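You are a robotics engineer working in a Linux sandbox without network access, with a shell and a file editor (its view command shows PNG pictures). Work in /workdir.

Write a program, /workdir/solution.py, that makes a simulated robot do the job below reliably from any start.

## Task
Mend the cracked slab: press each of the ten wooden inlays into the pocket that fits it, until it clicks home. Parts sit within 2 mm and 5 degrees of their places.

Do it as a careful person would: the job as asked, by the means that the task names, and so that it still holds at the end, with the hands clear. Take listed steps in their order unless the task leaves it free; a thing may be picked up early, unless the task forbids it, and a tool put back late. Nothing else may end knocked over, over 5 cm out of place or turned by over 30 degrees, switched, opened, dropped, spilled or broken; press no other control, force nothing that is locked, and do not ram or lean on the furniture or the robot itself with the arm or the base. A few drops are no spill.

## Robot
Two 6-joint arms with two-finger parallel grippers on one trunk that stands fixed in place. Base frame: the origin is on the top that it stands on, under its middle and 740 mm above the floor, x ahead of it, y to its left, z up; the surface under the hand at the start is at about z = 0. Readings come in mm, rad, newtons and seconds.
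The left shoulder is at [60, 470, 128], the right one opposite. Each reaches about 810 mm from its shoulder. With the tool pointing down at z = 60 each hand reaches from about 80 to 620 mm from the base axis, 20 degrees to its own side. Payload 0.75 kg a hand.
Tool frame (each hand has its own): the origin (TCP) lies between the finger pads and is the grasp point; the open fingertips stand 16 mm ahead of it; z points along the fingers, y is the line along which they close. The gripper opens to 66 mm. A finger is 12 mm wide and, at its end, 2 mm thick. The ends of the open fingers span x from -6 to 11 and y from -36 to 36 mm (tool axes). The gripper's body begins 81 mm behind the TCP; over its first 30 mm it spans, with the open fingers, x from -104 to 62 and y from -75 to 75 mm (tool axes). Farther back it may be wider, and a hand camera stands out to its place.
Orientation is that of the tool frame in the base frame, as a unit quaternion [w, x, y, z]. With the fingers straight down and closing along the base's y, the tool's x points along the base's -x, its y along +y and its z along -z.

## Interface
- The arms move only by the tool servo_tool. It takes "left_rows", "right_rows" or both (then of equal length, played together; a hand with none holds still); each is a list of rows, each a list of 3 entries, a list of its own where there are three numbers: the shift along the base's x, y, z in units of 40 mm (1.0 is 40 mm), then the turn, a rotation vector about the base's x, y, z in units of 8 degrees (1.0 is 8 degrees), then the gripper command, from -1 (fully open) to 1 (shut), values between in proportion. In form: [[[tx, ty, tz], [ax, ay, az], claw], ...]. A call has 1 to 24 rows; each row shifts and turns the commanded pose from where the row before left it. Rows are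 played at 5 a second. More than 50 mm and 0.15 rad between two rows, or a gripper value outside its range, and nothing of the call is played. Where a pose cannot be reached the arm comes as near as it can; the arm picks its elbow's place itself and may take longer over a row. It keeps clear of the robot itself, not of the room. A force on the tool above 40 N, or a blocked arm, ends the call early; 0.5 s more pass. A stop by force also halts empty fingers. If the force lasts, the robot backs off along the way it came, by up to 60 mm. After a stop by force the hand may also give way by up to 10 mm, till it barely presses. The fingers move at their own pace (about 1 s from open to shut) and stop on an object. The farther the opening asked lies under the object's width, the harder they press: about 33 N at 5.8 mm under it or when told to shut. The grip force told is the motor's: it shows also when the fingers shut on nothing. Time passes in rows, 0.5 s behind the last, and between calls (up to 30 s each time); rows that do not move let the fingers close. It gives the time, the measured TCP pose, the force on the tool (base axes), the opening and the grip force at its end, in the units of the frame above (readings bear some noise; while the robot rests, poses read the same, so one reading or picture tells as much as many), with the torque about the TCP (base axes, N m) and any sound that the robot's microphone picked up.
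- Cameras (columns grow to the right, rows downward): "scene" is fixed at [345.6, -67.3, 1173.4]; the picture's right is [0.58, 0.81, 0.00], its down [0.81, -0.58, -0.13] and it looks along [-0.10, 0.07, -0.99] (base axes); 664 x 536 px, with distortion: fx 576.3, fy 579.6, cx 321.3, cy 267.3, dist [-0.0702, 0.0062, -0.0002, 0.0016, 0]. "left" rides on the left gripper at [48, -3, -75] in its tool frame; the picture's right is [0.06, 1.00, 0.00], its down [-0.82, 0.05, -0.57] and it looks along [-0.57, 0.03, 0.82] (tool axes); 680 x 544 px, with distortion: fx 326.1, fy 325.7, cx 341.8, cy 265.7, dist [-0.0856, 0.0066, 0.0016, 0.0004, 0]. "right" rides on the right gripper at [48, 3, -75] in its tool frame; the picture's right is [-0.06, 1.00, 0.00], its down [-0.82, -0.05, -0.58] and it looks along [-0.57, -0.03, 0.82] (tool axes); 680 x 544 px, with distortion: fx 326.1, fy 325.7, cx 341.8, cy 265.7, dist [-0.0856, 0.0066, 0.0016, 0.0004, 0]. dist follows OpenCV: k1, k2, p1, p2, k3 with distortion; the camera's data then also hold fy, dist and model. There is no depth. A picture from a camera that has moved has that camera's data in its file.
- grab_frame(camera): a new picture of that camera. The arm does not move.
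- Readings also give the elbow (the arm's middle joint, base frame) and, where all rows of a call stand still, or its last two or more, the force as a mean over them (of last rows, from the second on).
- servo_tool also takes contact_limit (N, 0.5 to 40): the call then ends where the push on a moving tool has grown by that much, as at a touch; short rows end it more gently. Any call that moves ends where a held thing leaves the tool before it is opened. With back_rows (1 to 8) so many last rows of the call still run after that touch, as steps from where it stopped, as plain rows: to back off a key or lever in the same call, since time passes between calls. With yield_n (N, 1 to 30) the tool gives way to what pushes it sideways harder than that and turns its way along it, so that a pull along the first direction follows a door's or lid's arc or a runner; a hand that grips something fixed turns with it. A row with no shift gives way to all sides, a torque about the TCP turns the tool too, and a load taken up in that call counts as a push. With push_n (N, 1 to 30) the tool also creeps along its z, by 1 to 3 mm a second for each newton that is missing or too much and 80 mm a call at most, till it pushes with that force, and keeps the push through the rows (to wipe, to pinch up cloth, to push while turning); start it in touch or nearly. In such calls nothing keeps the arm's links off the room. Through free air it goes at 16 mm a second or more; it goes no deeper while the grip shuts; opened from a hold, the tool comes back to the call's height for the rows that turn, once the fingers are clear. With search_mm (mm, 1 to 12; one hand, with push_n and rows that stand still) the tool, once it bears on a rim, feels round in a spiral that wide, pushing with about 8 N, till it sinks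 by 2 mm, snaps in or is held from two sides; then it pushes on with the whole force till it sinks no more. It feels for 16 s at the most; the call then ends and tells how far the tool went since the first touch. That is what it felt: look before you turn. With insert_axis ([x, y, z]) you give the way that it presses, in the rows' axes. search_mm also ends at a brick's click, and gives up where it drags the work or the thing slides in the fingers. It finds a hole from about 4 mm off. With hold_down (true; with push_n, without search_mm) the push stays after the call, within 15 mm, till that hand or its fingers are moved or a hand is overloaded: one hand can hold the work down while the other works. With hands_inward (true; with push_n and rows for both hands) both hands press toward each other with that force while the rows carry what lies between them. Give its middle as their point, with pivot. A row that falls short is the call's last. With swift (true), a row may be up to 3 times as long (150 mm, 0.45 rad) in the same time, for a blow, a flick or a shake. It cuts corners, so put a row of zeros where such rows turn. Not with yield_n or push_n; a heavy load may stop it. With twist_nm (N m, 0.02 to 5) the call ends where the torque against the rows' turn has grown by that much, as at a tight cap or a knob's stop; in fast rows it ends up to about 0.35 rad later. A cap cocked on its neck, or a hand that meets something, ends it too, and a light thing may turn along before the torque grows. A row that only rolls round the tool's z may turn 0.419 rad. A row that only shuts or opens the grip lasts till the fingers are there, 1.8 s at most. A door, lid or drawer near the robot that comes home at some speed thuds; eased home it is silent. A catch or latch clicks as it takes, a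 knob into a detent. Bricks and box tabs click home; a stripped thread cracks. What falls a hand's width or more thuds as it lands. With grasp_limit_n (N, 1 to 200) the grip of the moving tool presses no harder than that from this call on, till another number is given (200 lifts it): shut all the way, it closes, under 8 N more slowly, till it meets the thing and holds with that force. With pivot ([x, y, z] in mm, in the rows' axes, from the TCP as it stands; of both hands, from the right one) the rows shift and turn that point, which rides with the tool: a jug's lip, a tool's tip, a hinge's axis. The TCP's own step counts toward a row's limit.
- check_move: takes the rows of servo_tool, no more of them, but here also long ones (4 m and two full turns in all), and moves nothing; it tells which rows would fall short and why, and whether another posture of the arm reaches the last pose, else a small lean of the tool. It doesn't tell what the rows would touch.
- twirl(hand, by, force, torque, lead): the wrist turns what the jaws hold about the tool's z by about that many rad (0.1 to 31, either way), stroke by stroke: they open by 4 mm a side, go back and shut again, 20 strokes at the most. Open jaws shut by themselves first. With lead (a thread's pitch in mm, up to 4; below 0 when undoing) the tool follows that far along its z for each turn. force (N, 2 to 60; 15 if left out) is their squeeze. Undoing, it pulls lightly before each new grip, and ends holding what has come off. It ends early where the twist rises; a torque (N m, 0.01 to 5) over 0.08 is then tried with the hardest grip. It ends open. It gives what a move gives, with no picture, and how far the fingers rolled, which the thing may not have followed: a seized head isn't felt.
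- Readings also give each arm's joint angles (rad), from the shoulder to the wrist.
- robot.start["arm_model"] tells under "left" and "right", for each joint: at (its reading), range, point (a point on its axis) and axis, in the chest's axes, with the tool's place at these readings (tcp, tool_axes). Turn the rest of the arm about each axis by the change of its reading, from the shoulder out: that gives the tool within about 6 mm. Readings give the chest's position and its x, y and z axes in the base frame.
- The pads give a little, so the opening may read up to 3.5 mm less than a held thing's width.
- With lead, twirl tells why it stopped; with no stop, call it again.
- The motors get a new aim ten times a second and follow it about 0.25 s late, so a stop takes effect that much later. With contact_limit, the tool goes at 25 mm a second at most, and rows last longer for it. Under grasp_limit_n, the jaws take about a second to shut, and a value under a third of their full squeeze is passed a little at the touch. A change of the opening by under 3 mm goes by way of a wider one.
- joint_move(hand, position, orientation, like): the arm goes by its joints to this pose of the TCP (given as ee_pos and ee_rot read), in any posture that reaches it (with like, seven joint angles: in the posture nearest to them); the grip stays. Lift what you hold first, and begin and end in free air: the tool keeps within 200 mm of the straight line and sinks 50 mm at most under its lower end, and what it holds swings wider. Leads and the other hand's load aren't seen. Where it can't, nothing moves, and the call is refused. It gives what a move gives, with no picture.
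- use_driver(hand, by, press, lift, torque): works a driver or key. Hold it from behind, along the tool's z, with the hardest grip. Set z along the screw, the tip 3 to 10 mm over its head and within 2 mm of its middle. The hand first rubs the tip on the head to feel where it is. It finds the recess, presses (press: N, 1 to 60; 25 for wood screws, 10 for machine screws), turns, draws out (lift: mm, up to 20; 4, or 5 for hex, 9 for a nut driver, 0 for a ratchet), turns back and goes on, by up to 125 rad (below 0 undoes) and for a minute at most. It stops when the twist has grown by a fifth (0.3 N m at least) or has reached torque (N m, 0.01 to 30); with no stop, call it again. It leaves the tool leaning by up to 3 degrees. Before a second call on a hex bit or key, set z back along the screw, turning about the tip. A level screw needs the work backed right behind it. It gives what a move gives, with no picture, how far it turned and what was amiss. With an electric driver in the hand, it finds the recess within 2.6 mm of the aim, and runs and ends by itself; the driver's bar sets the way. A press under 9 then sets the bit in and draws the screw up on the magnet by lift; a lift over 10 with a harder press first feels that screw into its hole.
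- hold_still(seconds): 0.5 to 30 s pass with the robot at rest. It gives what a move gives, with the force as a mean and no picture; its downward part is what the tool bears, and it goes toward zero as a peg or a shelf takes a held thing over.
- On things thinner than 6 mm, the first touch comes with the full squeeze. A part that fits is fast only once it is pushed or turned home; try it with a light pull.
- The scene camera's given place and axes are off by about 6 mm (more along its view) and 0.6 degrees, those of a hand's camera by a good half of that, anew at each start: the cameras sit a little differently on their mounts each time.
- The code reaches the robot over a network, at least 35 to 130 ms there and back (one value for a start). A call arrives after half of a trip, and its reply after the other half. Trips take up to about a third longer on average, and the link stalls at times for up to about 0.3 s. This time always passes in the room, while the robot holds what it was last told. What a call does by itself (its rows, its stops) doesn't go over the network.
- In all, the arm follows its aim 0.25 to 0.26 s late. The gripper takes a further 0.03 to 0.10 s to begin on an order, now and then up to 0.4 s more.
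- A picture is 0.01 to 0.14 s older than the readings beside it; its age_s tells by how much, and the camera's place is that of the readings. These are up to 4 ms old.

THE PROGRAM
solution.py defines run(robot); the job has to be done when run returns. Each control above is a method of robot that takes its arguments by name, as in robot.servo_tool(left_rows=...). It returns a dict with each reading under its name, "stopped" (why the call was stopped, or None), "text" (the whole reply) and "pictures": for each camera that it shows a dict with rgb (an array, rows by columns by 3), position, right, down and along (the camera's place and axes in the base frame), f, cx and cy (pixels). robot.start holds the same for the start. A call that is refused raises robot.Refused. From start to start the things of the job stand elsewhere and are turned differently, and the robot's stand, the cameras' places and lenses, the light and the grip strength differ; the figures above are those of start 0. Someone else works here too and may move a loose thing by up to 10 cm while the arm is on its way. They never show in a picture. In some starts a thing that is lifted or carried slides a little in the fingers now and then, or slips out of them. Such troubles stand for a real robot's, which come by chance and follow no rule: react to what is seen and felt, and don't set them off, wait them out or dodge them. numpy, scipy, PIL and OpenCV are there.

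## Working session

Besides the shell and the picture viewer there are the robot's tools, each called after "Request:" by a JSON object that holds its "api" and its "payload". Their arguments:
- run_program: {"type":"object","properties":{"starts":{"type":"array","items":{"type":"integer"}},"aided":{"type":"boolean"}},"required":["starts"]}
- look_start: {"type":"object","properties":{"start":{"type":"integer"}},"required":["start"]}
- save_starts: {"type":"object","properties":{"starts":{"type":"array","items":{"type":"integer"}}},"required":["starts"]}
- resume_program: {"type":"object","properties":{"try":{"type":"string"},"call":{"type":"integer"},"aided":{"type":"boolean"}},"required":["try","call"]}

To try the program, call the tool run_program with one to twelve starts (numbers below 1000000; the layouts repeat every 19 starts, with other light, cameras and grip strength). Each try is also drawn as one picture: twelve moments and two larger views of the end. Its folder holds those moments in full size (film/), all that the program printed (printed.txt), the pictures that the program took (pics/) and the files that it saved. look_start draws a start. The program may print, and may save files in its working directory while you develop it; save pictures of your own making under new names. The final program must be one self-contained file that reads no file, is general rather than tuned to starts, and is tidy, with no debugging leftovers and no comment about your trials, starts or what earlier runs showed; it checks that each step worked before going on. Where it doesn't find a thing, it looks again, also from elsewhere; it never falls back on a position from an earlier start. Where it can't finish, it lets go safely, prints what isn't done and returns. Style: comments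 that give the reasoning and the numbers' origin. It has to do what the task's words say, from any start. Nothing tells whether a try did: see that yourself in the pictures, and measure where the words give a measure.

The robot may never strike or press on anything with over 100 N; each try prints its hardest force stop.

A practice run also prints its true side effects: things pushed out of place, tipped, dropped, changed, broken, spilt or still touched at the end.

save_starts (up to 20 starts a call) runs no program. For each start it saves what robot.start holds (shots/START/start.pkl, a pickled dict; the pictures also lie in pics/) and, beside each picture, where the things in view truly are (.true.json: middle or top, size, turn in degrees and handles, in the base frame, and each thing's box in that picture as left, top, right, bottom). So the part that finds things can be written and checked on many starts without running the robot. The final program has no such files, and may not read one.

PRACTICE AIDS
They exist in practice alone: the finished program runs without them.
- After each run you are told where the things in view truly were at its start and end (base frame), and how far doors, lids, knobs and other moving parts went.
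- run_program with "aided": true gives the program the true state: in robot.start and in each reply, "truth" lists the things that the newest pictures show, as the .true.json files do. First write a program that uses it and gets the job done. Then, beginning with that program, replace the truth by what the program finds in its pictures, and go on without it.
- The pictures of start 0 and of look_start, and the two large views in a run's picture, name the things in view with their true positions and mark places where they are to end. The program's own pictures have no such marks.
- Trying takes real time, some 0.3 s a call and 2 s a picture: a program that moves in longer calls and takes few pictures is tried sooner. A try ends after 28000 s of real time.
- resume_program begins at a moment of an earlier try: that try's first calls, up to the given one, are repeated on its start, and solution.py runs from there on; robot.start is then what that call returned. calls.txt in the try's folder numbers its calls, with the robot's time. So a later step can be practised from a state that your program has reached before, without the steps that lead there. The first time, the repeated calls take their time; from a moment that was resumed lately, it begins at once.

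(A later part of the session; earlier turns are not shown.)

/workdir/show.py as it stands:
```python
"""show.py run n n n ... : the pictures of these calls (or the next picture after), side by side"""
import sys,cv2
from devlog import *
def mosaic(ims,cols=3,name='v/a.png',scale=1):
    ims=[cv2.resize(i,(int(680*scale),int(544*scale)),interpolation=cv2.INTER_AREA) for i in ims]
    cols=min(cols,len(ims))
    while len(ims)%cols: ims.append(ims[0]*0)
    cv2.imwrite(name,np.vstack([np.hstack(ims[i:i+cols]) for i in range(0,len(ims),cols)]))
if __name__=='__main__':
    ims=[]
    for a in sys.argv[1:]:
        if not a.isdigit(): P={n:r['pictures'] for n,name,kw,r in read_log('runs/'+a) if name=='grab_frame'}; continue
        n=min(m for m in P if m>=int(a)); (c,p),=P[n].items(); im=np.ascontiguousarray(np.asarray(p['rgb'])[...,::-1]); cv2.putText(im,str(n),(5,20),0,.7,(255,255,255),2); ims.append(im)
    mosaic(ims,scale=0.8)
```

Request:
{"api": "run_program", "payload": {"starts": [118,104,106,109,107,102]}}

```text
start 118: the program ran to its end; ended at 529 s after 319 calls; force stops 0; side effects: none; picture: runs/020_start118/film.png
truly, at the start (base frame, mm): butterfly inlay middle [572.0, -122.0, 11.0], turned 67.0 degrees; butterfly inlay middle [126.0, 188.0, 11.0], turned -137.0 degrees; butterfly inlay middle [627.0, 69.0, 11.0], turned 111.0 degrees; butterfly inlay middle [208.0, -514.0, 11.0], turned -22.0 degrees; butterfly inlay middle [454.0, 356.0, 11.0], turned -1.0 degrees; butterfly inlay middle [420.0, -459.0, 11.0], turned 27.0 degrees; butterfly inlay middle [296.0, 231.0, 11.0], turned 108.0 degrees; round inlay middle [229.0, 243.0, 11.0], turned 88.0 degrees; round inlay middle [385.0, -396.0, 11.0], turned 10.0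 degrees; round inlay middle [512.0, 34.0, 11.0], turned -13.0 degrees; cracked slab middle [368.0, -50.0, 15.0], turned -90.0 degrees
truly, at the end (base frame, mm): butterfly inlay middle [374.0, 137.0, 29.0], turned 90.0 degrees; butterfly inlay middle [358.0, 82.0, 29.0], turned 90.0 degrees; butterfly inlay middle [365.0, 28.0, 29.0], turned 89.0 degrees; butterfly inlay middle [366.0, -24.0, 29.0], turned 90.0 degrees; butterfly inlay middle [381.0, -76.0, 29.0], turned -90.0 degrees; butterfly inlay middle [372.0, -128.0, 29.0], turned -90.0 degrees; butterfly inlay middle [371.0, -176.0, 29.0], turned 90.0 degrees; round inlay middle [411.0, -230.0, 29.0], turned 130.0 degrees; round inlay middle [329.0, -224.0, 29.0], turned 10.0 degrees; round inlay middle [433.0, -26.0, 29.0], turned -44.0 degrees
.  2.1 6.9]
pick butterfly 80 left 0.5 [503.5 206.7  11. ] call 258
  examine butterfly 80 True 0.89 186 [  -1.4    1.1   -1.2   -4.8    0.6 -179.9]
  refit 1.00 208 [-0.1  0.2  0.2  0.5  1.3  0. ]
      settled 0 [ 0.2  0.3 -0.9  0.3  0.1 -0.4]
  shut 10.4 9.6
  held 1.00 89 [-0.4 -0.   0.1 -0.2 -0.9  0.2]
deliver butterfly 80 0.1 14.3
  still 1.00 89
  held 1.00 89 [ 0.  0. -0. -0.  0. -0.]
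  slab 0.98 405 [ 0.3  0.8  0.3 -0.1 -0.   0. ]
  still 1.00 89
  held 1.00 89 [-0. -0. -0. -0.  0.  0.]
  slab 0.84 209 [-0.  -0.3  0.3 -0.1 -0.   0. ]
      settled 3 [ 0.2  0.   0.9 -0.4  0.3  0.2]
  hover [ 0.  -0.2  2.1 -0.4  0.3 -0.2]
  down [ 0.4  1.  -2.9  0.1  0.2 -0.3] [ 0.2 -1.1  3. ]
    #278 459.0 stopped in row 2 (left hand): it sank and bears again, or is held from two sides; the commanded pose is now the measured one ['heard: snap']
      push 12 search_mm [353.3  26.1  48.6] [-1.4  1.4 -0.3] True
  searched [ -0.3   1.2 -12.1   0.5   0.5  -0.3]
      push 2 [353.2  26.1  48.5] [-0.2 -1.2  6.2] True
  scene slab 0.94 [ 0.2 -0.1 -3.   0.  -0.  -0.1]
survey [('b48', 205, -515)]
pick butterfly 48 right 14.2 [ 204.9 -514.6   11. ] call 285
  examine butterfly 48 False 1.00 182 [-0.7  1.1  2.5  0.3  0.  -1.1]
  refit 0.99 181 [-0.4  0.1 -1.6 -0.2 -0.7 -0.2]
      settled 0 [-1.   0.8 -0.5  0.1  0.1  0. ]
  shut 46.8 48
deliver butterfly 48 0.0 7.2
  set down [ 235.7 -450.     0.     0.     0.    40. ] [ 0.8 -0.3  1.1 -0.3 -0.   0.1] [-4.1 -2.1 22.1]
pick butterfly 48 right 0.5 [ 236.6 -450.4   11. ] call 296
  examine butterfly 48 True 1.00 228 [-0.4  1.   1.7  0.2  0.4 -0.1]
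  refit 0.92 209 [-0.1 -0.3 -0.6  0.1  0.2 -0. ]
      settled 0 [ 0.6  0.5 -0.4 -0.1 -0.   0. ]
  shut 12.2 9.9
  held 0.99 108 [ 0.9  0.1 -0.5  0.2 -0.2 -0. ]
deliver butterfly 48 0.1 15.0
  still 0.99 108
  held 0.99 108 [ 0.  0.  0. -0. -0. -0.]
  slab 0.97 315 [ 0.4  0.2 -0.2 -0.1 -0.   0. ]
  still 1.00 109
  held 1.00 109 [-0. -0.  0. -0. -0. -0.]
  slab 0.96 248 [-0.2 -0.1 -0.1 -0.1 -0.  -0. ]
      settled 2 [ 0.3 -0.2  1.4  0.3 -0.4 -0.4]
  hover [ 0.5 -0.1  1.5  0.3 -0.4  0.4]
  down [ 0.2 -0.1 -0.7 -0.2  0.2  0.3] [4.4 6.2 4.2]
    #313 517.3 stopped in row 2 (right hand): it sank and bears again, or is held from two sides; the commanded pose is now the measured one ['heard: snap']
      push 12 search_mm [356.  -24.9  48.4] [-1.4 -2.6 -2. ] True
  searched [ -1.5  -1.5 -12.3  -2.4   2.4   0.1]
      push 2 [356.  -24.9  48.4] [-0.4 -0.6  4.6] True
All ten inlays are home.

start 104: the program ran to its end; ended at 569 s after 337 calls; force stops 0; side effects: none; picture: runs/020_start104/film.png
truly, at the start (base frame, mm): butterfly inlay middle [167.0, -207.0, 11.0], turned 3.0 degrees; butterfly inlay middle [601.0, 55.0, 11.0], turned 127.0 degrees; butterfly inlay middle [355.0, 394.0, 11.0], turned -172.0 degrees; butterfly inlay middle [111.0, -334.0, 11.0], turned -175.0 degrees; butterfly inlay middle [505.0, 248.0, 11.0], turned 5.0 degrees; butterfly inlay middle [487.0, -220.0, 11.0], turned -166.0 degrees; butterfly inlay middle [528.0, -1.0, 11.0], turned 93.0 degrees; round inlay middle [136.0, -111.0, 11.0], turned -73.0 degrees; round inlay middle [536.0, -315.0, 11.0], turned -144.0 degrees; cracked slab middle [318.0, -100.0, 15.0], turned -90.0 degrees
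truly, at the end (base frame, mm): butterfly inlay middle [323.0, 85.0, 29.0], turned 90.0 degrees; butterfly inlay middle [307.0, 30.0, 29.0], turned 90.0 degrees; butterfly inlay middle [314.0, -24.0, 29.0], turned -90.0 degrees; butterfly inlay middle [315.0, -76.0, 29.0], turned 90.0 degrees; butterfly inlay middle [330.0, -128.0, 29.0], turned 90.0 degrees; butterfly inlay middle [321.0, -180.0, 29.0], turned 90.0 degrees; butterfly inlay middle [320.0, -228.0, 29.0], turned 90.0 degrees; round inlay middle [360.0, -282.0, 29.0], turned -74.0 degrees; round inlay middle [278.0, -276.0, 29.0], turned 173.0 degrees; round inlay middle [382.0, -78.0, 29.0], turned -121.0 degrees; cracked slab middle [318.0, -100.0, 15.0], turned -90.0 degrees
.94 143 [-0.4  0.5  0.1 -2.1 -0.3  0.1]
      settled 1 [-0.4 -0.4 -0.7  0.3  0.3 -0.2]
  shut 38.9 40
deliver butterfly 40 inf 5.4
  set down [187.1 -85.1   0.    0.    0.   40. ] [ 1.2 -1.5  0.7 -0.1 -0.4 -0.2] [-2.   2.   9.6]
pick butterfly 40 right 0.0 [188.4 -86.7  11. ] call 272
  examine butterfly 40 True 0.87 172 [-0.1  2.5 -1.5  0.8 -0.3 -0.1]
  refit 0.99 192 [ 0.1  0.2  0.4  0.5 -0.7 -0.1]
      settled 0 [ 0.1  0.5  0.6  0.1  0.3 -0.2]
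  shut 10.1 7.9
  held 1.00 95 [ 0.   0.1  1.4  0.1 -1.   0.3]
deliver butterfly 40 0.0 13.0
  still 0.98 93
  held 0.98 93 [ 0. -0. -0. -0.  0. -0.]
  slab 0.97 217 [-0.7 -0.2 -0.1  0.1 -0.1  0. ]
  still 0.97 92
  held 0.97 92 [-0.  0. -0. -0.  0. -0.]
  slab 0.87 150 [ 0.   0.1  0.3  0.2 -0.1  0.1]
      settled 2 [ 0.2  0.6  0.2  0.2  0.2 -0. ]
  hover [-0.2 -0.7  2.8 -0.2 -0.2  0. ]
  down [ 0.7 -0.  -6.5 -0.1 -0.3  0. ] [-0.4  0.3  2.2]
    #289 485.9  ['heard: snap']
      push 12 [ 342.5 -245.4   46.9] [-2.9 -2.3 13.9] True
      push 2 [ 342.4 -245.4   47. ] [-1.3 -0.7 -0.4] True
pick butterfly 64 left 35.4 [620.2  39.1  11. ] call 292
  examine butterfly 64 True 1.00 228 [ 0.3 -0.2 -1.4 -0.9 -1.6 -1.1]
  refit 0.96 209 [-0.2 -0.   0.4 -1.1 -0.6 -0.1]
      settled 0 [ 0.7  1.4  0.4  0.2 -0.1  0.2]
  shut 15.1 11.2
  held 0.93 123 [ 0.7 -2.7  0.2 -7.9 -0.8 -0.6]
deliver butterfly 64 0.0 10.8
  set down [502.9 158.1   0.    0.    0.   80. ] [-0.1 -1.1  1.1 -0.8  0.1  0. ] [4.9 0.1 9.2]
pick butterfly 64 left 0.0 [502.7 156.8  11. ] call 307
  examine butterfly 64 True 0.88 242 [ 0.1  1.9 -1.7  1.1  0.8 -0.3]
  refit 0.94 222 [ 0.1 -0.2  0.7  1.1  0.4 -0.2]
      settled 3 [-1.2 -1.3  0.5  0.2  0.5 -0.5]
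  shut 13.7 11.2
  held 0.94 129 [-1.4  0.5  1.   0.7 -0.8 -1.3]
deliver butterfly 64 0.0 13.4
  still 0.96 131
  held 0.96 131 [-0.1  0.   0.   0.   0.   0.1]
  slab 0.99 229 [ 0.9  0.8 -0.8 -0.2  0.  -0.2]
  still 0.99 135
  held 0.99 135 [-0.  -0.   0.1  0.   0.1  0.1]
  slab 0.95 219 [ 0.1 -0.2 -0.2 -0.2 -0.   0.1]
      unsettled [ 0.3 -0.8  0.   0.2  0.3  0.3]
  hover [ 0.1 -0.7  3.   0.2  0.3 -0.3]
  down [-0.3  1.7 -0.6  0.6  0.2 -0. ] [-0.7  2.8  5. ]
    #331 556.8 stopped in row 2 (left hand): it sank and bears again, or is held from two sides; the commanded pose is now the measured one ['heard: snap']
      push 12 search_mm [321.3  12.1  47.8] [-0.5  0.1  0. ] True
  searched [ -0.5   1.3 -11.4   0.7   0.2  -0.1]
      push 2 [321.3  12.1  47.8] [ 0.1 -0.3  5.4] True
All ten inlays are home.

start 106: the program ran to its end; ended at 760 s after 493 calls; force stops 0; side effects: none; picture: runs/020_start106/film.png
truly, at the start (base frame, mm): butterfly inlay middle [495.0, -445.0, 11.0], turned -52.0 degrees; butterfly inlay middle [152.0, 184.0, 11.0], turned 65.0 degrees; butterfly inlay middle [539.0, 408.0, 11.0], turned -46.0 degrees; butterfly inlay middle [241.0, -196.0, 11.0], turned -2.0 degrees; butterfly inlay middle [154.0, 315.0, 11.0], turned -129.0 degrees; butterfly inlay middle [641.0, -142.0, 11.0], turned -137.0 degrees; butterfly inlay middle [274.0, 270.0, 11.0], turned 69.0 degrees; round inlay middle [441.0, 363.0, 11.0], turned -25.0 degrees; round inlay middle [183.0, -224.0, 11.0], turned 90.0 degrees; round inlay middle [385.0, -578.0, 11.0], turned 82.0 degrees; cracked slab middle [368.0, -50.0, 15.0], turned -90.0 degrees
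truly, at the end (base frame, mm): 
8 -0.5 -0.1]
      settled 2 [-0.7 -0.1  1.2 -0.3 -0.5  0.4]
      push 12 [364.7 -33.   55.6] [ 1.4  0.7 14.8] False
      push 20 [364.8 -33.   55.4] [-1.9 -4.4 21. ] False
      push 30 [364.7 -33.   55.2] [-4.7 -8.2 32.9] False
      push 2 [364.6 -33.4  55.8] [-4.4 -7.9  6.6] False
  slab 0.99 667 [-0.4 -0.2  0.  -0.  -0.1  0. ]
press home butterfly 48 1.00 126 [-0.2 -0.4  0.2 -1.  -0.1  0.1]
      settled 0 [ 0.2  0.5 -2.5  0.1  0.3 -0. ]
      push 12 [372.8 -30.3  55.3] [ 0.3  1.6 13.9] False
      push 20 [372.9 -30.3  55.1] [-2.4 -2.4 21.5] False
      push 30 [373.  -30.2  54.8] [-4.7 -5.6 32.7] False
      push 2 [372.9 -30.6  55.5] [-4.5 -5.   7.1] False
  slab 0.98 648 [ 0.1  0.2  0.6 -0.  -0.  -0. ]
press home butterfly 48 0.99 125 [-0.1 -0.4  0.2 -1.   0.3  0.1]
      settled 2 [ 0.1 -0.2 -1.6 -0.4  0.9  0.2]
      push 12 [372.  -29.5  55.4] [-0.5  1.7 15.1] False
      push 20 [371.9 -29.6  55.2] [-1.4 -1.2 20. ] False
      push 30 [371.9 -29.4  54.9] [-5.7 -6.6 33. ] False
      push 2 [371.8 -29.9  55.6] [-5.5 -5.2  6. ] False
  slab 0.99 664 [ 0.1 -0.   0.1 -0.  -0.1 -0. ]
press home butterfly 48 1.00 126 [-0.1 -0.4  0.2 -1.   0.1  0.1]
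The butterfly 48 sits on its pocket's floor and goes no deeper, though no click was heard.
pick butterfly 56 right 16.6 [ 646.6 -138.3   11. ] call 459
  examine butterfly 56 True 1.00 192 [ 1.6 -0.2 -1.1  0.7 -1.1  1.6]
  refit 1.00 192 [ 0.1  0.2  0.2  0.5 -0.7  0.1]
      settled 0 [ 0.9 -0.9  0.6  0.1 -0.2 -0.2]
  shut 54.8 56
deliver butterfly 56 1.4 6.0
  set down [ 527.1 -231.1    0.    -0.    -0.  -160. ] [ 1.4 -1.3 -1.4  0.2  0.2 -0.2] [2.3 0.5 5.4]
pick butterfly 56 right 0.0 [ 528.6 -232.3   11. ] call 471
  examine butterfly 56 True 1.00 234 [  0.1  -0.1  -1.8  -0.9  -0.9 179.9]
  refit 0.99 227 [-0.2  0.   0.5  0.2 -0.5  0.1]
      settled 1 [ 0.  -0.6 -0.3  0.   0.2 -0.1]
  shut 9.6 8.3
  held 1.00 103 [ 1.  -0.1  2.2 -0.1 -0.7 -0.1]
deliver butterfly 56 0.0 12.3
  still 0.98 103
  held 0.98 103 [-0.1  0.  -0.   0.   0.1 -0. ]
  slab 0.98 247 [-0.  -0.3 -0.1 -0.   0.   0.1]
  still 0.97 102
  held 0.97 102 [-0. -0.  0. -0. -0.  0.]
  slab 0.81 129 [ 0.   0.1 -0.2 -0.1 -0.1  0. ]
      settled 3 [ 0.2 -0.2 -0.5  0.   0.3 -0. ]
  hover [-0.   0.2  3.4 -0.  -0.3  0. ]
  down [ 0.1  0.1 -6.6  0.2 -0.4 -0. ] [1.1 1.5 3.1]
    #489 753.4  ['heard: snap']
      push 12 [ 372.8 -133.2   46. ] [-1.6 -1.7 15.9] True
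      push 2 [ 372.8 -133.3   46.1] [-1.1 -0.2 -0.6] True
All ten inlays are home.

start 109: the program ran to its end; ended at 618 s after 385 calls; force stops 0; side effects: none; picture: runs/020_start109/film.png
truly, at the start (base frame, mm): butterfly inlay middle [429.0, -340.0, 11.0], turned 1.0 degrees; butterfly inlay middle [220.0, 437.0, 11.0], turned 112.0 degrees; butterfly inlay middle [457.0, 403.0, 11.0], turned 8.0 degrees; butterfly inlay middle [266.0, -248.0, 11.0], turned 34.0 degrees; butterfly inlay middle [367.0, 365.0, 11.0], turned 5.0 degrees; butterfly inlay middle [139.0, -316.0, 11.0], turned 108.0 degrees; butterfly inlay middle [168.0, 355.0, 11.0], turned 31.0 degrees; round inlay middle [76.0, 121.0, 11.0], turned -5.0 degrees; round inlay middle [211.0, -50.0, 11.0], turned 37.0 degrees; round inlay middle [521.0, -361.0, 11.0], turned 1.0 degrees; cracked slab middle [368.0, 50.0, 15.0], turned -90.0 degrees
truly, at the end (base frame, mm): butterfly inlay middle [360.0, 243.0, 29.0], turned 92.0 degrees; butterfly inlay middle [346.0, 188.0, 29.0], turned 92.0 degrees; butterfly inlay middle [356.0, 134.0, 29.0], turned -88.0 degrees; butterfly inlay middle [358.0, 82.0, 29.0], turned 92.0 degrees; butterfly inlay middle [375.0, 31.0, 29.0], turned 92.0 degrees; butterfly inlay middle [368.0, -21.0, 29.0], turned -88.0 degrees; butterfly inlay middle [369.0, -69.0, 29.0], turned -89.0 degrees; round inlay middle [411.0, -122.0, 29.0], turned -99.0 degrees; round inlay middle [328.0, -119.0, 29.0], turned 36.0 degrees; round inlay middle [425.0, 83.0, 29.0], turned 171.0 degrees
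ck round 16 right 9.9 [ 515.3 -365.3   11. ] call 307
  examine round 16 True 1.00 146 [ 0.3  0.5 -1.9  0.  -1.1  6. ]
  refit 1.00 146 [-0.5 -0.2  0.2  0.  -1.1 -0. ]
      settled 0 [ 0.2 -0.1 -1.   0.   0.2  0.2]
  shut 14.4 16
  held 0.99 82 [ 0.6 -0.1  0.8 -0.3 -2.   0. ]
deliver round 16 inf 13.5
  set down [211.4 -36.5   0.    0.    0.  100. ] [-1.8 -1.   1.1 -0.1  0.5 -0.2] [1.  0.7 7.4]
pick round 16 left 0.3 [209.5 -37.5  11. ] call 320
  examine round 16 True 0.95 135 [  1.2  -0.6  -0.9   0.2   1.  -99.8]
  refit 0.96 136 [-0.1 -0.1  0.   0.8 -0.6 -0. ]
      settled 0 [ 0.8  0.4  0.1  0.3 -0.  -0. ]
  shut 14.6 16
  held 0.99 75 [ 1.4 -0.2  0.8 -0.4 -2.  -0. ]
deliver round 16 0.0 13.6
  still 0.58 44
  held 0.95 74 [ 0.   0.2 -3.5  0.2  5.2  0. ]
  slab 0.89 267 [-0.1  0.1 -0.4  0.1  0.   0.1]
  still 1.00 78
  held 1.00 78 [-0.  -0.   0.   0.   0.1  0. ]
  slab 0.84 201 [-0.  -0.2 -0.3  0.3 -0.1 -0.1]
      settled 3 [ 0.2  0.2  1.3 -0.5 -0.4  0.4]
  hover [ 0.4  0.2  1.7 -0.2 -0.6 -0.4]
  down [-2.1  0.3 -2.2 -0.2  0.6 -0.5] [ 7.  -7.   2.5]
      push 12 search_mm [421.7  69.4  55.9] [-1.1  3.1  7.3] False
  searched [-0.2  0.1 -7.2  0.2  3.1  0.2]
      push 12 [421.3  69.2  55.6] [-1.8  1.9 14.1] False
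      push 12 [421.3  69.2  55.7] [-1.6  3.  12.8] False
      push 20 [423.2  67.9  53.4] [-0.4  2.3 19.4] False
      push 2 [422.   68.6  54. ] [-1.1  3.4  6. ] False
  slab 0.88 327 [-0.1  0.   0.1  0.   0.1 -0. ]
press home round 16 0.75 69 [ 0.1  0.2 -2.3  3.5 -2.8  0. ]
      settled 2 [-0.4 -0.8 -0.6  0.3  0.1 -0.2]
      push 12 [427.6  62.4  53.4] [ 5.6 -6.4  7.1] False
      push 20 [428.3  57.1  46.3] [ 4.5 -7.8 16.8] False
      push 30 [429.2  56.3  46.2] [ 2.5 -3.6 32.6] False
      push 2 [427.2  59.6  47.1] [ 0.6 -1.6  9.3] False
  slab 0.88 266 [-3.3  4.6  0.4  0.1 -0.2  0.9]
press home round 16 0.76 70 [-0.1 -0.6  3.2  2.7 -4.7 -0. ]
      unsettled [-0.5  1.   0.9  1.  -0.7 -0.6]
      push 12 [421.8  65.7  53.3] [ 4.2 -6.   8. ] False
      push 20 [424.   60.8  46.2] [ 3.5 -5.6 20. ] False
      push 30 [424.2  60.4  46. ] [ 1.  -2.8 33. ] False
      push 2 [422.9  62.7  46.4] [ 1.8 -2.6  8.6] False
  slab 0.87 265 [-4.   5.5  0.3  0.1 -0.2  1. ]
press home round 16 0.91 84 [-0.4  1.1  3.4 -5.1 -4.5  0. ]
      settled 1 [-0.1 -0.8  2.6  0.1  0.1 -0.1]
    #381 610.9  ['heard: snap']
      push 12 [416.1  82.9  56.6] [-0.6  0.7 15.2] True
      push 2 [415.2  83.6  56.5] [-4.2  5.9  1. ] True
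All ten inlays are home.

start 107: the program ran to its end; ended at 485 s after 315 calls; force stops 0; side effects: none; picture: runs/020_start107/film.png
truly, at the start (base frame, mm): butterfly inlay middle [479.0, -256.0, 11.0], turned -46.0 degrees; butterfly inlay middle [83.0, 292.0, 11.0], turned 176.0 degrees; butterfly inlay middle [416.0, 394.0, 11.0], turned 129.0 degrees; butterfly inlay middle [282.0, -271.0, 11.0], turned -170.0 degrees; butterfly inlay middle [477.0, 130.0, 11.0], turned -38.0 degrees; butterfly inlay middle [260.0, -177.0, 11.0], turned 12.0 degrees; butterfly inlay middle [552.0, 546.0, 11.0], turned -6.0 degrees; round inlay middle [280.0, 514.0, 11.0], turned 135.0 degrees; round inlay middle [85.0, 14.0, 11.0], turned -50.0 degrees; round inlay middle [442.0, -62.0, 11.0], turned 54.0 degrees; cracked slab middle [318.0, 100.0, 15.0], turned -90.0 degrees
truly, at the end (base frame, mm): butterfly inlay middle [323.0, 285.0, 29.0], turned -90.0 degrees; butterfly inlay middle [307.0, 230.0, 29.0], turned -90.0 degrees; butterfly inlay middle [314.0, 176.0, 29.0], turned 90.0 degrees; butterfly inlay middle [315.0, 124.0, 29.0], turned -90.0 degrees; butterfly inlay middle [330.0, 72.0, 29.0], turned -90.0 degrees; butterfly inlay middle [321.0, 20.0, 29.0], turned 90.0 degrees; butterfly inlay middle [320.0, -28.0, 29.0], turned 90.0 degrees; round inlay middle [360.0, -82.0, 29.0], turned -117.0 degrees; round inlay middle [278.0, -76.0, 29.0], turned 67.0 degrees; round inlay middle [382.0, 122.0, 29.0], turned 32.0 degrees; cracked slab middle [318.0, 100.0, 15.0], turned -90.0 degrees
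9  2.8  4.8] True
pick butterfly 88 right 9.0 [ 485.1 -256.7   11. ] call 243
  examine butterfly 88 True 0.99 342 [ 0.  -0.3  0.  -0.5 -0.1  1.2]
  refit 0.96 329 [-0.4  0.  -0.6  0.1 -0.1  0. ]
      settled 1 [ 0.5  1.1  0.5 -0.4 -0.1  0. ]
  shut 13.9 12.8
  held 0.99 158 [ 1.   0.   0.1 -0.  -0.1 -0. ]
deliver butterfly 88 inf 14.4
  set down [162.9 -36.5   0.    0.    0.  -80. ] [ 2.4 -2.3  0.2 -0.3 -0.5  0.1] [ 1.9  2.6 11.1]
pick butterfly 88 left 0.0 [165.4 -38.9  11. ] call 258
  examine butterfly 88 True 1.00 243 [  1.1  -1.7   2.   -1.4  -0.4 179.9]
  refit 0.96 233 [-0.4 -0.4 -0.6 -0.2 -0.9 -0. ]
      settled 3 [ 1.4 -1.3  0.1 -0.1 -0.2  0. ]
  shut 13.9 12.8
  held 1.00 106 [ 0.5  0.1  0.1  0.1 -0.4  0.4]
deliver butterfly 88 0.0 14.4
  still 0.54 57
  held 1.00 109 [-0.3  0.  -4.4  0.1 -0.  -0.2]
  slab 0.99 228 [-0.3  0.3 -0.9 -0.2  0.1  0. ]
  still 1.00 109
  held 1.00 109 [ 0.  0.  0.  0. -0. -0.]
  slab 0.96 157 [-0.  -0.1 -1.4 -0.4 -0.3 -0.1]
      settled 2 [-0.1 -0.5  0.1 -0.4 -0.7 -0. ]
  hover [-0.4  0.7  2.9  0.4  0.7  0. ]
  down [-0.2 -0.1 -8.9 -0.   0.  -0.2] [2.3 0.6 2. ]
    #278 430.5  ['heard: snap']
      push 12 [335.1 284.5  51.2] [ 0.3  0.1 13.9] True
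      push 2 [334.5 284.8  51.4] [ 0.9 -1.8 -1.5] True
pick round 16 right 9.6 [448.1 -63.6  11. ] call 281
  examine round 16 True 1.00 146 [ 1.1  0.5 -0.9  0.4 -1.1  3. ]
  refit 1.00 146 [-0.2  0.2  0.5  0.5 -1.5  0. ]
      settled 0 [ 0.2  1.1  1.  -0.1  0.  -0. ]
  shut 14.6 16
  held 1.00 89 [ 0.9  0.   1.7  0.1 -2.2 -0. ]
deliver round 16 inf 13.0
  set down [187.1  36.5   0.    0.    0.    0. ] [ 1.5 -1.2  0.1 -0.  -0.1 -0.1] [-0.5  0.7  8.7]
pick round 16 left 0.0 [188.7  35.3  11. ] call 294
  examine round 16 True 1.00 144 [ 0.9 -0.4  0.7  0.4 -0.9  0.1]
  refit 1.00 144 [-0.7 -0.3  0.4  0.3 -0.9 -0. ]
      settled 1 [-1.5  1.3  0.3 -0.2 -0.2 -0.1]
  shut 14.4 16
  held 0.98 86 [-1.  -0.2  1.3 -0.3 -1.9 -0.2]
deliver round 16 0.0 13.0
  still 0.92 81
  held 0.92 81 [-0.1  0.  -0.   0.   0.   0. ]
  slab 0.93 181 [ 0.6  0.5 -0.4 -0.1 -0.1  0.2]
  still 0.34 31
  held 1.00 88 [ 0.8  0.1  1.1  0.2 -0.3 -0. ]
  slab 0.97 135 [-0.4  0.4 -0.6 -0.  -0.1  0. ]
      settled 1 [ 0.7  0.6 -1.4 -0.4  0.4  0.8]
  hover [-0.5 -0.3  4.3  0.4 -0.4 -0.8]
  down [ 0.1 -0.7 -6.1 -0.1 -0.1 -0.3] [ 0.6 -0.7  3.8]
    #311 479.0  ['heard: snap']
      push 12 [394.1 121.8  46.4] [-1.   0.  15.7] True
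      push 2 [393.9 121.9  46.5] [-0.2  1.2  0.9] True
All ten inlays are home.

start 102: the program ran to its end; ended at 509 s after 332 calls; force stops 0; side effects: none; picture: runs/020_start102/film.png
truly, at the start (base frame, mm): butterfly inlay middle [187.0, -237.0, 11.0], turned -126.0 degrees; butterfly inlay middle [103.0, 4.0, 11.0], turned 130.0 degrees; butterfly inlay middle [258.0, 230.0, 11.0], turned 4.0 degrees; butterfly inlay middle [598.0, -108.0, 11.0], turned -45.0 degrees; butterfly inlay middle [96.0, 151.0, 11.0], turned -170.0 degrees; butterfly inlay middle [264.0, -384.0, 11.0], turned 94.0 degrees; butterfly inlay middle [533.0, 202.0, 11.0], turned 105.0 degrees; round inlay middle [429.0, 236.0, 11.0], turned 126.0 degrees; round inlay middle [443.0, -319.0, 11.0], turned -94.0 degrees; round inlay middle [559.0, -200.0, 11.0], turned 126.0 degrees; cracked slab middle [368.0, -50.0, 15.0], turned -90.0 degrees
truly, at the end (base frame, mm): butterfly inlay middle [374.0, 135.0, 29.0], turned -90.0 degrees; butterfly inlay middle [357.0, 80.0, 29.0], turned 90.0 degrees; butterfly inlay middle [365.0, 26.0, 29.0], turned 90.0 degrees; butterfly inlay middle [366.0, -26.0, 29.0], turned -89.0 degrees; butterfly inlay middle [381.0, -78.0, 29.0], turned 90.0 degrees; butterfly inlay middle [371.0, -130.0, 29.0], turned 90.0 degrees; butterfly inlay middle [371.0, -178.0, 29.0], turned 90.0 degrees; round inlay middle [411.0, -232.0, 29.0], turned 133.0 degrees; round inlay middle [329.0, -225.0, 29.0], turned -95.0 degrees; round inlay middle [433.0, -28.0, 29.0], turned 142.0 degrees
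 0.1]
      settled 4 [ 1.5 -0.   0.5  0.4  0.3  0.3]
  shut 11.3 7.9
  held 0.91 98 [-0.9 -0.2  2.1 -0.1 -1.4 -0.1]
deliver butterfly 40 inf 12.3
  set down [211.4  12.2   0.    0.    0.  -40. ] [ 0.4 -1.8 -0.5  0.1 -0.1  0.3] [ 2.3 -0.8  8.7]
pick butterfly 40 right 0.0 [211.8  10.4  11. ] call 264
  examine butterfly 40 True 0.85 166 [  -0.8   -0.4   -0.6    1.7    0.1 -179.9]
  refit 0.88 172 [ 0.1  0.5  0.4  0.9  0.5 -0.5]
      settled 1 [-0.5 -0.5  1.  -0.  -0.   0.1]
  shut 10.1 7.9
  held 1.00 95 [ 1.1 -0.2  0.9 -0.8 -1.3 -0.1]
deliver butterfly 40 0.0 13.5
  still 0.76 70
  held 1.00 92 [-0.9  0.1  0.4  0.3  1.4  0.1]
  slab 0.95 227 [-0.5 -0.9 -0.1  0.1 -0.1  0.1]
  still 0.97 89
  held 0.97 89 [ 0.  0. -0.  0.  0.  0.]
  slab 0.91 160 [-0.1 -0.  -0.1  0.1 -0.1  0.1]
      settled 4 [-0.3 -0.5 -0.5  0.2  0.3  0.3]
  hover [ 0.4  0.4  3.5 -0.2 -0.3 -0.3]
  down [ 0.1  0.  -7.7  0.  -0.6 -0.3] [1.9 0.8 3. ]
    #286 445.5  ['heard: snap']
      push 12 [ 365.8 -184.6   46.9] [-1.5 -1.  14.4] True
      push 2 [ 365.8 -184.7   47. ] [ 0.5 -0.7 -0.7] True
pick round 30 left 9.0 [419.1 229.3  11. ] call 289
  examine round 30 True 1.00 140 [ 3.2 -0.5  2.2 -0.1 -1.1 -3. ]
  refit 1.00 140 [ 0.3  0.1 -0.  -0.1 -1.1 -0. ]
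      settled 0 [-0.6  0.1  0.9  0.1  0.2 -0.1]
  shut 28.3 30
  held 0.98 105 [ 0.1 -0.   0.9  0.3 -1.2  0.6]
deliver round 30 inf 13.5
  set down [211.4  12.2   0.    0.    0.    0. ] [ 0.3  0.6 -0.5  0.1 -0.5 -0.2] [-0.3  0.9  6.6]
pick round 30 right 0.0 [211.9  12.9  11. ] call 302
  examine round 30 True 1.00 142 [-0.7 -0.5  0.4 -0.1 -1.  -5.8]
  refit 1.00 140 [-0.2  0.4  0.  -0.2 -0.9  0. ]
      settled 4 [-0.3  0.9  1.   0.2 -0.2  0.6]
  shut 28.6 30
  held 1.00 107 [ 0.4 -0.   0.7 -0.1 -1.8 -0.1]
deliver round 30 0.0 13.7
  still 0.96 103
  held 0.96 103 [-0. -0. -0. -0.  0.  0.]
  slab 0.85 146 [-0.  -0.1 -0.2  0.4 -0.3 -0.1]
  still 0.95 103
  held 0.95 103 [-0. -0. -0. -0.  0.  0.]
  slab 0.82 109 [ 0.6 -0.3 -0.5  0.8 -0.3  0.1]
      unsettled [-0.1  1.4 -0.7  0.9  0.2 -1.1]
  hover [ 0.2 -1.9  3.7 -0.9 -0.2  1.2]
  down [-1.1  0.5 -2.7 -0.  -0.3  0.6] [-2.1 -0.1 10.6]
    #327 502.2 stopped in row 2 (right hand): it sank and bears again, or is held from two sides; the commanded pose is now the measured one ['heard: snap']
      push 12 search_mm [ 406.5 -238.7   47.4] [-0.7 -1.   1.7] True
  searched [ -0.2   0.2 -11.9  -0.   -0.4   0.7]
      push 2 [ 406.5 -238.7   47.4] [ 0.2 -0.4  5.4] True
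All ten inlays are home.
```

```bash
cd /workdir; ls runs/020_start106 | head -20; grep -c "" runs/020_start*/printed.txt; grep -n "Trying\|hunt\|identify\|pop\|thud\|reach" runs/020_start*/printed.txt | cut -c1-200
```

```text
calls.txt
film
film.png
log.pkl
pics
printed.txt
records.pkl
solution.py
states.pkl
runs/020_start102/printed.txt:253
runs/020_start104/printed.txt:257
runs/020_start106/printed.txt:358
runs/020_start107/printed.txt:244
runs/020_start109/printed.txt:289
runs/020_start118/printed.txt:260
runs/020_start102/printed.txt:86:    #105 178.3  ['heard: pop']
runs/020_start104/printed.txt:113:Trying again: stopped in row 2 (left hand): the held thing left the tool; the commanded pose is now the measured one
runs/020_start106/printed.txt:121:Trying again: the butterfly 88 is not where it was
runs/020_start106/printed.txt:217:Trying again: stopped in row 8 (right hand): the held thing left the tool; the commanded pose is now the measured one
runs/020_start106/printed.txt:266:Trying again: the butterfly 48 has to be put in anew
runs/020_start106/printed.txt:271:hunt [368.9 -19.5]
runs/020_start106/printed.txt:272:  identify butterfly 48 0.85 194 [ 371.   -22.7   35.    -4.2   21.  -177.2]
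runs/020_start106/printed.txt:276:Trying again: out of reach
runs/020_start107/printed.txt:36:Trying again: the butterfly 80 is not where it was
runs/020_start107/printed.txt:137:Trying again: out of reach
runs/020_start107/printed.txt:138:Trying again: out of reach
runs/020_start107/printed.txt:139:Trying again: out of reach
```

View /workdir/runs/020_start106/film.png

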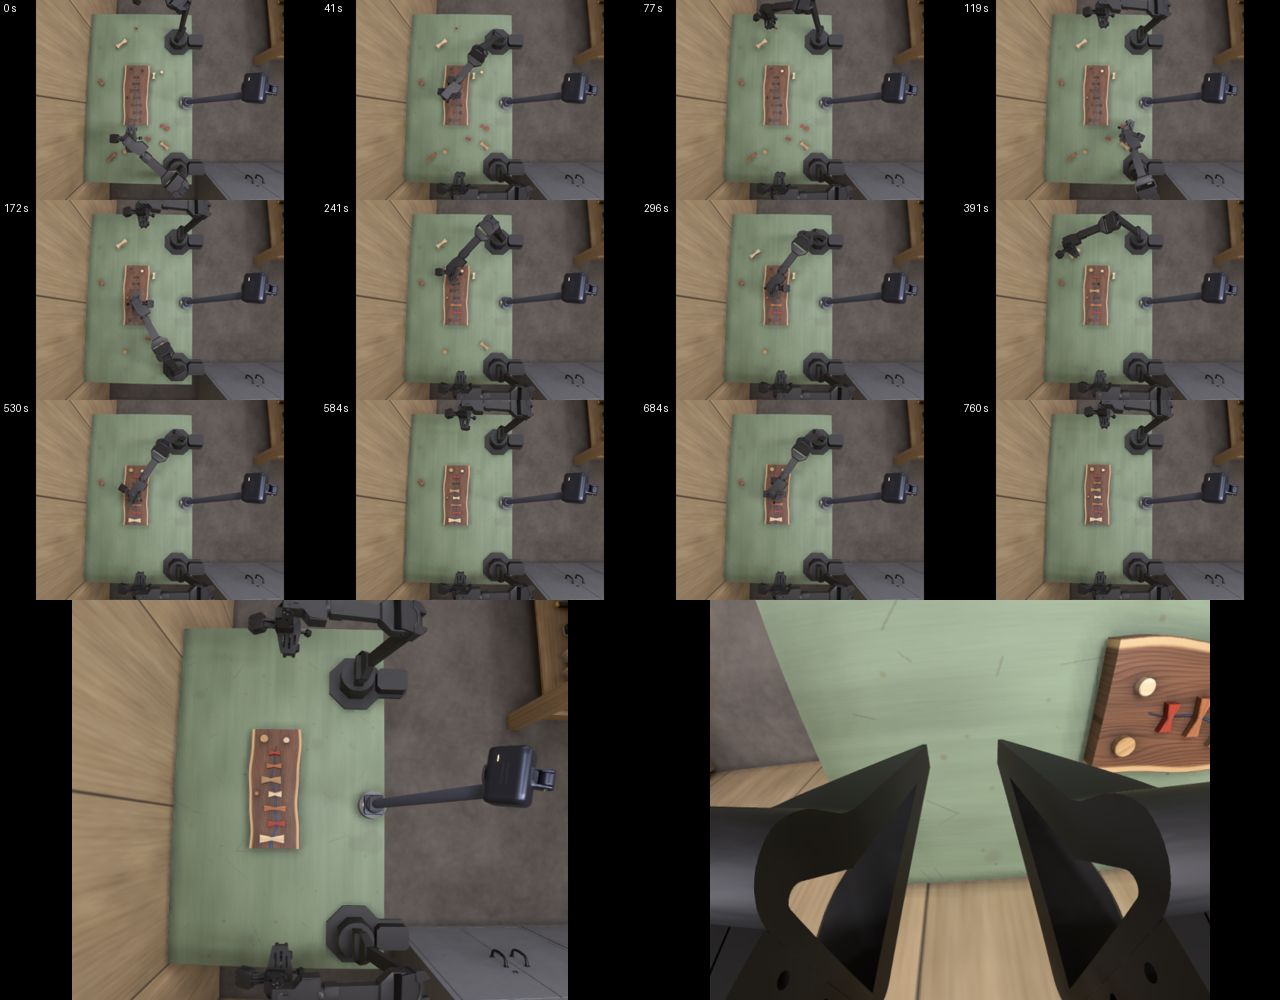

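```bash
cd /workdir && sed -n 66,100p runs/020_start102/printed.txt | cut -c1-160; echo ......104; sed -n 104,122p runs/020_start104/printed.txt | cut -c1-160;  echo ......107; sed -n 130,146p runs/020_start107/printed.txt | cut -c1-160
```

```text
  examine butterfly 56 True 0.97 227 [-0.7  0.8 -0.3 -0.5 -0.2  1.3]
  refit 0.97 223 [-0.1  0.2  0.5  0.1 -0.4  0. ]
      settled 0 [ 0.5 -0.1  0.5  0.1 -0.1 -0.1]
  shut 9.6 8.3
  held 1.00 102 [ 1.3 -0.1  1.5 -0.3 -0.8 -0.1]
deliver butterfly 56 0.0 13.0
  still 0.99 101
  held 0.99 101 [-0.  0.  0. -0.  0. -0.]
  slab 0.86 338 [ 0.1 -0.1 -0.   0.  -0.   0.1]
  still 0.99 101
  held 0.99 101 [-0.  0.  0. -0.  0.  0.]
  slab 0.81 283 [-0.2  0.1 -0.1  0.1 -0.1  0. ]
      settled 3 [-0.3  0.1 -1.1 -0.1 -0.4  0.4]
  hover [ 0.2 -0.   4.1  0.1  0.4 -0.4]
  down [ 3.1  1.9 -0.6  0.4 -0.3 -0.3] [ 2.6  1.8 11.5]
    #103 175.4 stopped in row 2 (right hand): it sank and bears again, or is held from two sides; the commanded pose is now the measured one []
      push 12 search_mm [ 365.9 -137.3   46.4] [0.  0.4 1. ] False
  searched [  0.9   0.2 -12.5   1.3  -0.9  -0. ]
    #104 177.2  ['heard: snap']
      push 12 [ 365.9 -137.2   46.3] [-2.4 -3.4 15.6] True
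    #105 178.3  ['heard: pop']
      push 2 [ 366.  -137.2   46.4] [-0.8 -3.   0.9] False
  slab 0.95 504 [ 0.1 -0.1 -0.1  0.  -0.  -0. ]
press home butterfly 56 0.96 136 [-1.1  0.4  1.4  0.4  0.5  0.1]
      settled 3 [ 0.2 -0.1  0.1  0.  -0.   0.2]
    #115 188.9  ['heard: snap']
      push 2 [ 366.8 -136.    56.2] [0.4 0.  3.6] True
pick butterfly 64 left 0.0 [96.6 -1.9  9.9] call 117
  examine butterfly 64 True 0.88 241 [ 0.5 -0.2 -2.   0.9 -0.8  0. ]
  refit 0.95 258 [ 0.4 -0.2  0.8  0.9 -0.5 -0. ]
      settled 3 [-1.6 -1.6 -0.4  0.   0.  -0.4]
  shut 13.9 11.2
  held 0.93 131 [-2.2  0.2 -0.4  0.1 -0.9 -0.5]
deliver butterfly 64 0.0 14.8
  still 1.00 141
......104
      push 2 [404.3 -96.6  56.1] [1.8 2.  4.9] True
pick butterfly 88 left 0.0 [162.4 -60.5  11. ] call 132
  examine butterfly 88 True 0.91 211 [-0.2 -2.1  1.  -0.4  0.7 -0.1]
  refit 0.97 236 [-0.2  0.  -0.3  0.1  0.6 -0.1]
      settled 0 [ 0.8 -1.1 -0.6  0.2 -0.1  0.2]
  shut 14.4 12.8
  held 1.00 146 [  7.5   0.1 -13.8  -0.3  -5.   -0.1]
deliver butterfly 88 0.0 28.4
    #143 236.9 stopped in row 2 (left hand): the held thing left the tool; the commanded pose is now the measured one []
Trying again: stopped in row 2 (left hand): the held thing left the tool; the commanded pose is now the measured one
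  scene slab 0.92 [-0.9  1.   0.6 -0.   0.   0. ]
survey [('b48', 129, -350), ('b40', 547, -17), ('b64', 620, 39), ('b72', 522, 232), ('b80', 372, 378), ('b80', 157, -57)]
pick butterfly 80 right 0.0 [156.9 -56.8  11. ] call 150
  examine butterfly 88 True 1.00 298 [ 3.4  4.2 -1.   0.7 -0.6 -0.1]
pick butterfly 88 left 0.0 [160.2 -52.8  10. ] call 152
  examine butterfly 88 True 0.93 226 [-1.5 -2.6  2.2 -0.6  0.7  0. ]
  refit 0.98 240 [-0.1 -0.3 -0.6  0.2  0.5 -0. ]
      settled 1 [ 1.2 -1.6  0.5 -0.3  0.   0.2]
  shut 14.4 12.8
......107
      settled 5 [ 0.7 -0.2  1.1  0.2 -0.   0.1]
  hover [ 0.4  0.6  1.9  0.1  0.2 -0.1]
  down [ 0.1 -0.1 -3.3  0.   0.5 -0.3] [ 0.1 -2.3  3. ]
    #167 261.6 stopped in row 2 (left hand): it sank and bears again, or is held from two sides; the commanded pose is now the measured one ['heard: snap']
      push 12 search_mm [282.6 -70.5  48.7] [ 0.4 -1.   0.5] True
  searched [ -1.1  -0.2 -11.8  -0.    1.   -0.3]
      push 2 [282.5 -70.6  48.6] [ 0.8 -2.3  9.4] True
Trying again: out of reach
Trying again: out of reach
Trying again: out of reach
  scene slab 0.92 [-0.6 -0.  -1.6  0.   0.   0. ]
survey [('b56', 266, -177), ('b48', 287, -271), ('r16', 448, -64), ('b88', 485, -257)]
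pick butterfly 56 right 1.5 [ 265.6 -177.5   11. ] call 180
  examine butterfly 56 True 1.00 154 [ 1.6  0.5  0.5  0.1 -1.1  2.3]
  refit 0.94 220 [-0.5  0.  -0.3  0.9  0.1  0.1]
      settled 0 [-0.5  0.6  0.6 -0.2 -0.1 -0.1]
  shut 9.6 8.3
```

```bash
cd /workdir && sed -n 196,312p runs/020_start106/printed.txt | cut -c1-160
```

```text
  still 0.99 161
  held 0.99 161 [-0.  -0.   0.   0.  -0.1  0. ]
  slab 0.96 222 [ 0.8  0.8  0.1 -0.3 -0.2 -0.2]
  still 1.00 163
  held 1.00 163 [ 0.  -0.   0.   0.  -0.1 -0. ]
  slab 0.94 152 [ 0.3 -0.2 -0.2 -0.3 -0.2 -0. ]
      settled 2 [ 0.4  0.5 -1.1  0.6  0.6  0. ]
  hover [-0.1 -0.8  4.  -0.6 -0.6 -0. ]
  down [ 1.2 -2.2  0.5 -0.8 -0.7  0.1] [-3.7  2.4  2.5]
    #283 441.5 stopped in row 2 (left hand): it sank and bears again, or is held from two sides; the commanded pose is now the measured one ['heard: snap']
      push 12 search_mm [382.5 139.3  49.3] [-1.   0.3  0.7] True
  searched [  0.6   0.1 -11.8  -1.6  -1.3  -0.2]
      push 2 [382.5 139.2  49.2] [0.5 0.  5.8] True
pick butterfly 48 right 13.5 [ 248.7 -194.2   11. ] call 287
  examine butterfly 48 True 1.00 147 [-1.   2.2  1.5  0.1  1.1  1.7]
  refit 0.96 218 [ 0.6  0.2 -1.2  0.7 -0.1  0. ]
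      settled 0 [ 0.6 -1.  -0.4 -0.  -0.  -0.4]
  shut 12.8 9.9
  held 0.98 116 [-0.8 -0.2  0.9 -0.3 -0.4  0.3]
deliver butterfly 48 0.1 13.5
    #298 467.7 stopped in row 8 (right hand): the held thing left the tool; the commanded pose is now the measured one []
Trying again: stopped in row 8 (right hand): the held thing left the tool; the commanded pose is now the measured one
  scene slab 0.91 [ 0.4 -0.2 -2.4 -0.   0.   0. ]
survey [('b56', 647, -138), ('b48', 249, -96)]
pick butterfly 48 right 6.2 [249.1 -95.9  11. ] call 303
  examine butterfly 48 False 0.96 214 [-0.8  1.7  0.3 -0.6 -0.   1.2]
  refit 1.00 213 [ 0.1 -0.4  0.  -0.6 -0.  -0. ]
      settled 3 [-0.3  0.3  0.6 -0.1 -0.1  0.3]
  shut 12.8 9.9
  held 0.89 97 [ 0.8 -0.   0.7 -0.1 -0.8  0.1]
deliver butterfly 48 0.0 13.9
  still 0.58 61
  held 1.00 109 [ 0.1  0.   0.6  0.1 -4.6 -0.2]
  slab 0.88 299 [ 0.5 -0.6  0.2 -0.   0.1  0. ]
  still 1.00 109
  held 1.00 109 [ 0. -0.  0.  0. -0. -0.]
  slab 0.86 260 [-0.2  0.3 -0.1 -0.1  0.  -0. ]
      settled 1 [ 0.   0.2 -0.5 -0.5 -0.1  0. ]
  hover [-0.1  0.1  3.5  0.5  0.1 -0. ]
  down [-0.5  0.  -1.5  0.6 -0.   0.2] [-1.5 -3.   7.5]
    #321 500.6 stopped in row 2 (right hand): it sank and bears again, or is held from two sides; the commanded pose is now the measured one []
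      push 12 search_mm [373.  -22.4  48.7] [2.5 4.  3.3] False
  searched [  0.3   0.7 -12.    0.6  -0.    0.2]
      push 12 [373.2 -22.3  48.4] [-0.5 -1.6 14.3] False
      push 12 [373.3 -22.3  48.4] [-1.3 -1.5 14.5] False
      push 20 [373.3 -22.   47.8] [-5.6 -6.1 20.7] False
      push 2 [373.2 -22.3  48.2] [-5.  -7.2  2.3] False
  slab 0.96 433 [-0.  -0.2 -0.4 -0.1 -0.1 -0. ]
press home butterfly 48 0.95 120 [-0.   0.3  0.2 -0.1  0.8  0.2]
      settled 0 [-0.7  0.4 -2.4 -0.5 -0.1  0.1]
      push 12 [374.7 -24.5  55.6] [-0.4 -0.4 13.7] False
      push 20 [375.1 -24.2  55.5] [-2.7 -2.6 21.7] False
      push 30 [375.3 -23.7  55.3] [-3.6 -6.4 31.3] False
      push 2 [374.8 -24.9  55.6] [-5.2 -6.8  7.6] False
  slab 0.96 428 [-0.   0.2 -0.2 -0.1 -0.1 -0. ]
press home butterfly 48 0.99 125 [ 0.1 -0.  -0.1 -0.5  0.6  0.3]
      settled 1 [-1.2  0.9 -0.6 -0.3 -0.2 -0. ]
      push 12 [368.  -24.1  55.4] [ 0.2 -1.7 16.1] False
      push 20 [368.1 -23.7  55.3] [-2.2 -3.7 21.9] False
      push 30 [368.6 -23.4  55.2] [-3.6 -7.6 32. ] False
      push 2 [368.1 -24.5  55.7] [-5.2 -8.6  8. ] False
  slab 0.95 434 [ 0.1 -0.2 -0.1 -0.  -0.   0.1]
press home butterfly 48 0.98 123 [ 0.  -0.2 -0.4 -0.2  0.2  0. ]
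      settled 2 [ 0.7  0.9  1.9  0.4 -0.5 -0.1]
      push 12 [383.1 -22.9  55.3] [ 1.4  1.2 14.6] False
      push 20 [383.3 -22.5  55.1] [-1.6 -2.2 21.7] False
      push 30 [383.4 -22.   54.9] [-4.  -6.4 32.1] False
      push 2 [382.9 -23.3  55.7] [-4.7 -8.1  6.8] False
  slab 0.95 432 [ 0.1  0.1  0.  -0.1 -0.1 -0. ]
press home butterfly 48 0.96 121 [-0.9  0.2  1.5 -0.8  1.9  0. ]
Trying again: the butterfly 48 has to be put in anew
  scene slab 0.84 [-0.1  0.  -2.2 -0.   0.  -0. ]
survey [('b56', 647, -138)]
  scene slab 0.85 [ 0.3 -0.2 -2.3 -0.   0.  -0. ]
survey [('b56', 647, -138)]
hunt [368.9 -19.5]
  identify butterfly 48 0.85 194 [ 371.   -22.7   35.    -4.2   21.  -177.2]
pick butterfly 48 right 3.8 [371.  -22.7  35. ] call 371
  refit 0.86 195 [ 3.4  2.7 -8.   0.4 -9.6 -1.5]
  refit 0.94 171 [-1.7 -2.2  1.4 -9.5  4.3 -0.5]
Trying again: out of reach
  scene slab 0.83 [ 0.3 -0.  -2.3 -0.   0.   0. ]
survey [('b56', 647, -138), ('b48', 373, -22)]
pick butterfly 48 right 11.7 [372.7 -22.3  28.5] call 380
  refit 0.88 197 [ 0.7 -0.  -1.  -4.4  0.9 -0.3]
  refit 0.83 185 [ 0.5 -0.7 -0.8  0.4 -2.2  0.7]
      settled 2 [-1.1 -1.3 -0.5 -0.5 -0.1  0. ]
  shut 13.3 9.9
deliver butterfly 48 1.5 14.5
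  set down [235.7 -12.2   0.    0.    0.   80. ] [ 0.2 -0.8 -0.3  0.1  0.2  0.3] [1.8 0.5 6.1]
pick butterfly 48 right 0.4 [235.8 -12.9  11. ] call 393
  examine butterfly 48 True 1.00 148 [ 0.6 -1.9  0.9 -0.1 -0.5 -0.3]
  refit 0.97 190 [-0.5  0.2 -0.5  0.3 -0.5 -0. ]
      unsettled [-0.1  0.7  1.  -0.2  0.   0.3]
  shut 12.2 9.9
  held 0.99 111 [ 0.5 -0.   1.  -0.  -0.1  0.1]
deliver butterfly 48 6.1 13.5
  still 0.97 109
  held 0.97 109 [ 0.  0.  0. -0. -0. -0.]
  slab 0.91 315 [ 0.4  0.4 -0.  -0.2  0.   0. ]
  still 0.96 108
  held 0.96 108 [-0. -0. -0. -0.  0.  0.]
  slab 0.88 203 [-0.   0.3  0.1 -0.1 -0.  -0.1]
      settled 3 [-0.4  0.3  1.1 -0.  -0.3  0.1]
  hover [-0.2  0.3  1.8 -0.  -0.3 -0.1]
  down [-0.4  0.8 -4.5 -0.   0.1  0.1] [2.2 0.6 3.5]
      push 12 search_mm [360.9 -28.9  47.5] [ 9.6 10.9  8.3] False
  searched [  5.8   6.2 -12.   -2.1   2.1   0.3]
      push 12 [361.  -28.8  47.3] [ 7.7  9.3 14.1] False
      push 12 [361.  -28.8  47.2] [ 6.8  8.4 14.3] False
      push 20 [361.1 -28.4  46.9] [ 3.7  3.3 22.2] False
      push 2 [359.6 -30.5  47.4] [1.8 1.8 4.2] False
  slab 0.97 692 [-8.2 -7.8  0.2 -0.  -0.1  0.4]
press home butterfly 48 0.97 122 [ 0.2  0.1  0.5 -0.8 -0.5 -0.1]
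      settled 2 [-0.7 -0.1  1.2 -0.3 -0.5  0.4]
      push 12 [364.7 -33.   55.6] [ 1.4  0.7 14.8] False
      push 20 [364.8 -33.   55.4] [-1.9 -4.4 21. ] False
```

```bash
cd /workdir && sed -n 286,322p runs/020_start106/calls.txt | cut -c1-100; python show.py 020_start106 288 291 296 304 307 312
```

```text
286 445.1 s servo_tool
287 446.1 s servo_tool
288 449.2 s servo_tool
289 453.3 s servo_tool
290 453.4 s grab_frame
291 459.3 s servo_tool
292 461.3 s servo_tool
293 461.4 s grab_frame
294 462.9 s servo_tool
295 463.9 s servo_tool
296 465.3 s servo_tool
297 465.4 s grab_frame
298 467.7 s servo_tool
299 468.5 s servo_tool
300 469.7 s servo_tool
301 471.1 s servo_tool
302 475.8 s servo_tool
303 475.9 s grab_frame
304 480.1 s servo_tool
305 480.2 s grab_frame
306 481.7 s servo_tool
307 481.8 s grab_frame
308 483.3 s servo_tool
309 484.3 s servo_tool
310 485.3 s servo_tool
311 486.3 s servo_tool
312 487.5 s servo_tool
313 488.9 s servo_tool
314 489.0 s grab_frame
315 493.2 s servo_tool
316 493.3 s grab_frame
317 495.0 s servo_tool
318 495.1 s grab_frame
319 496.3 s servo_tool
320 498.2 s servo_tool
321 500.6 s servo_tool
322 502.4 s servo_tool
```

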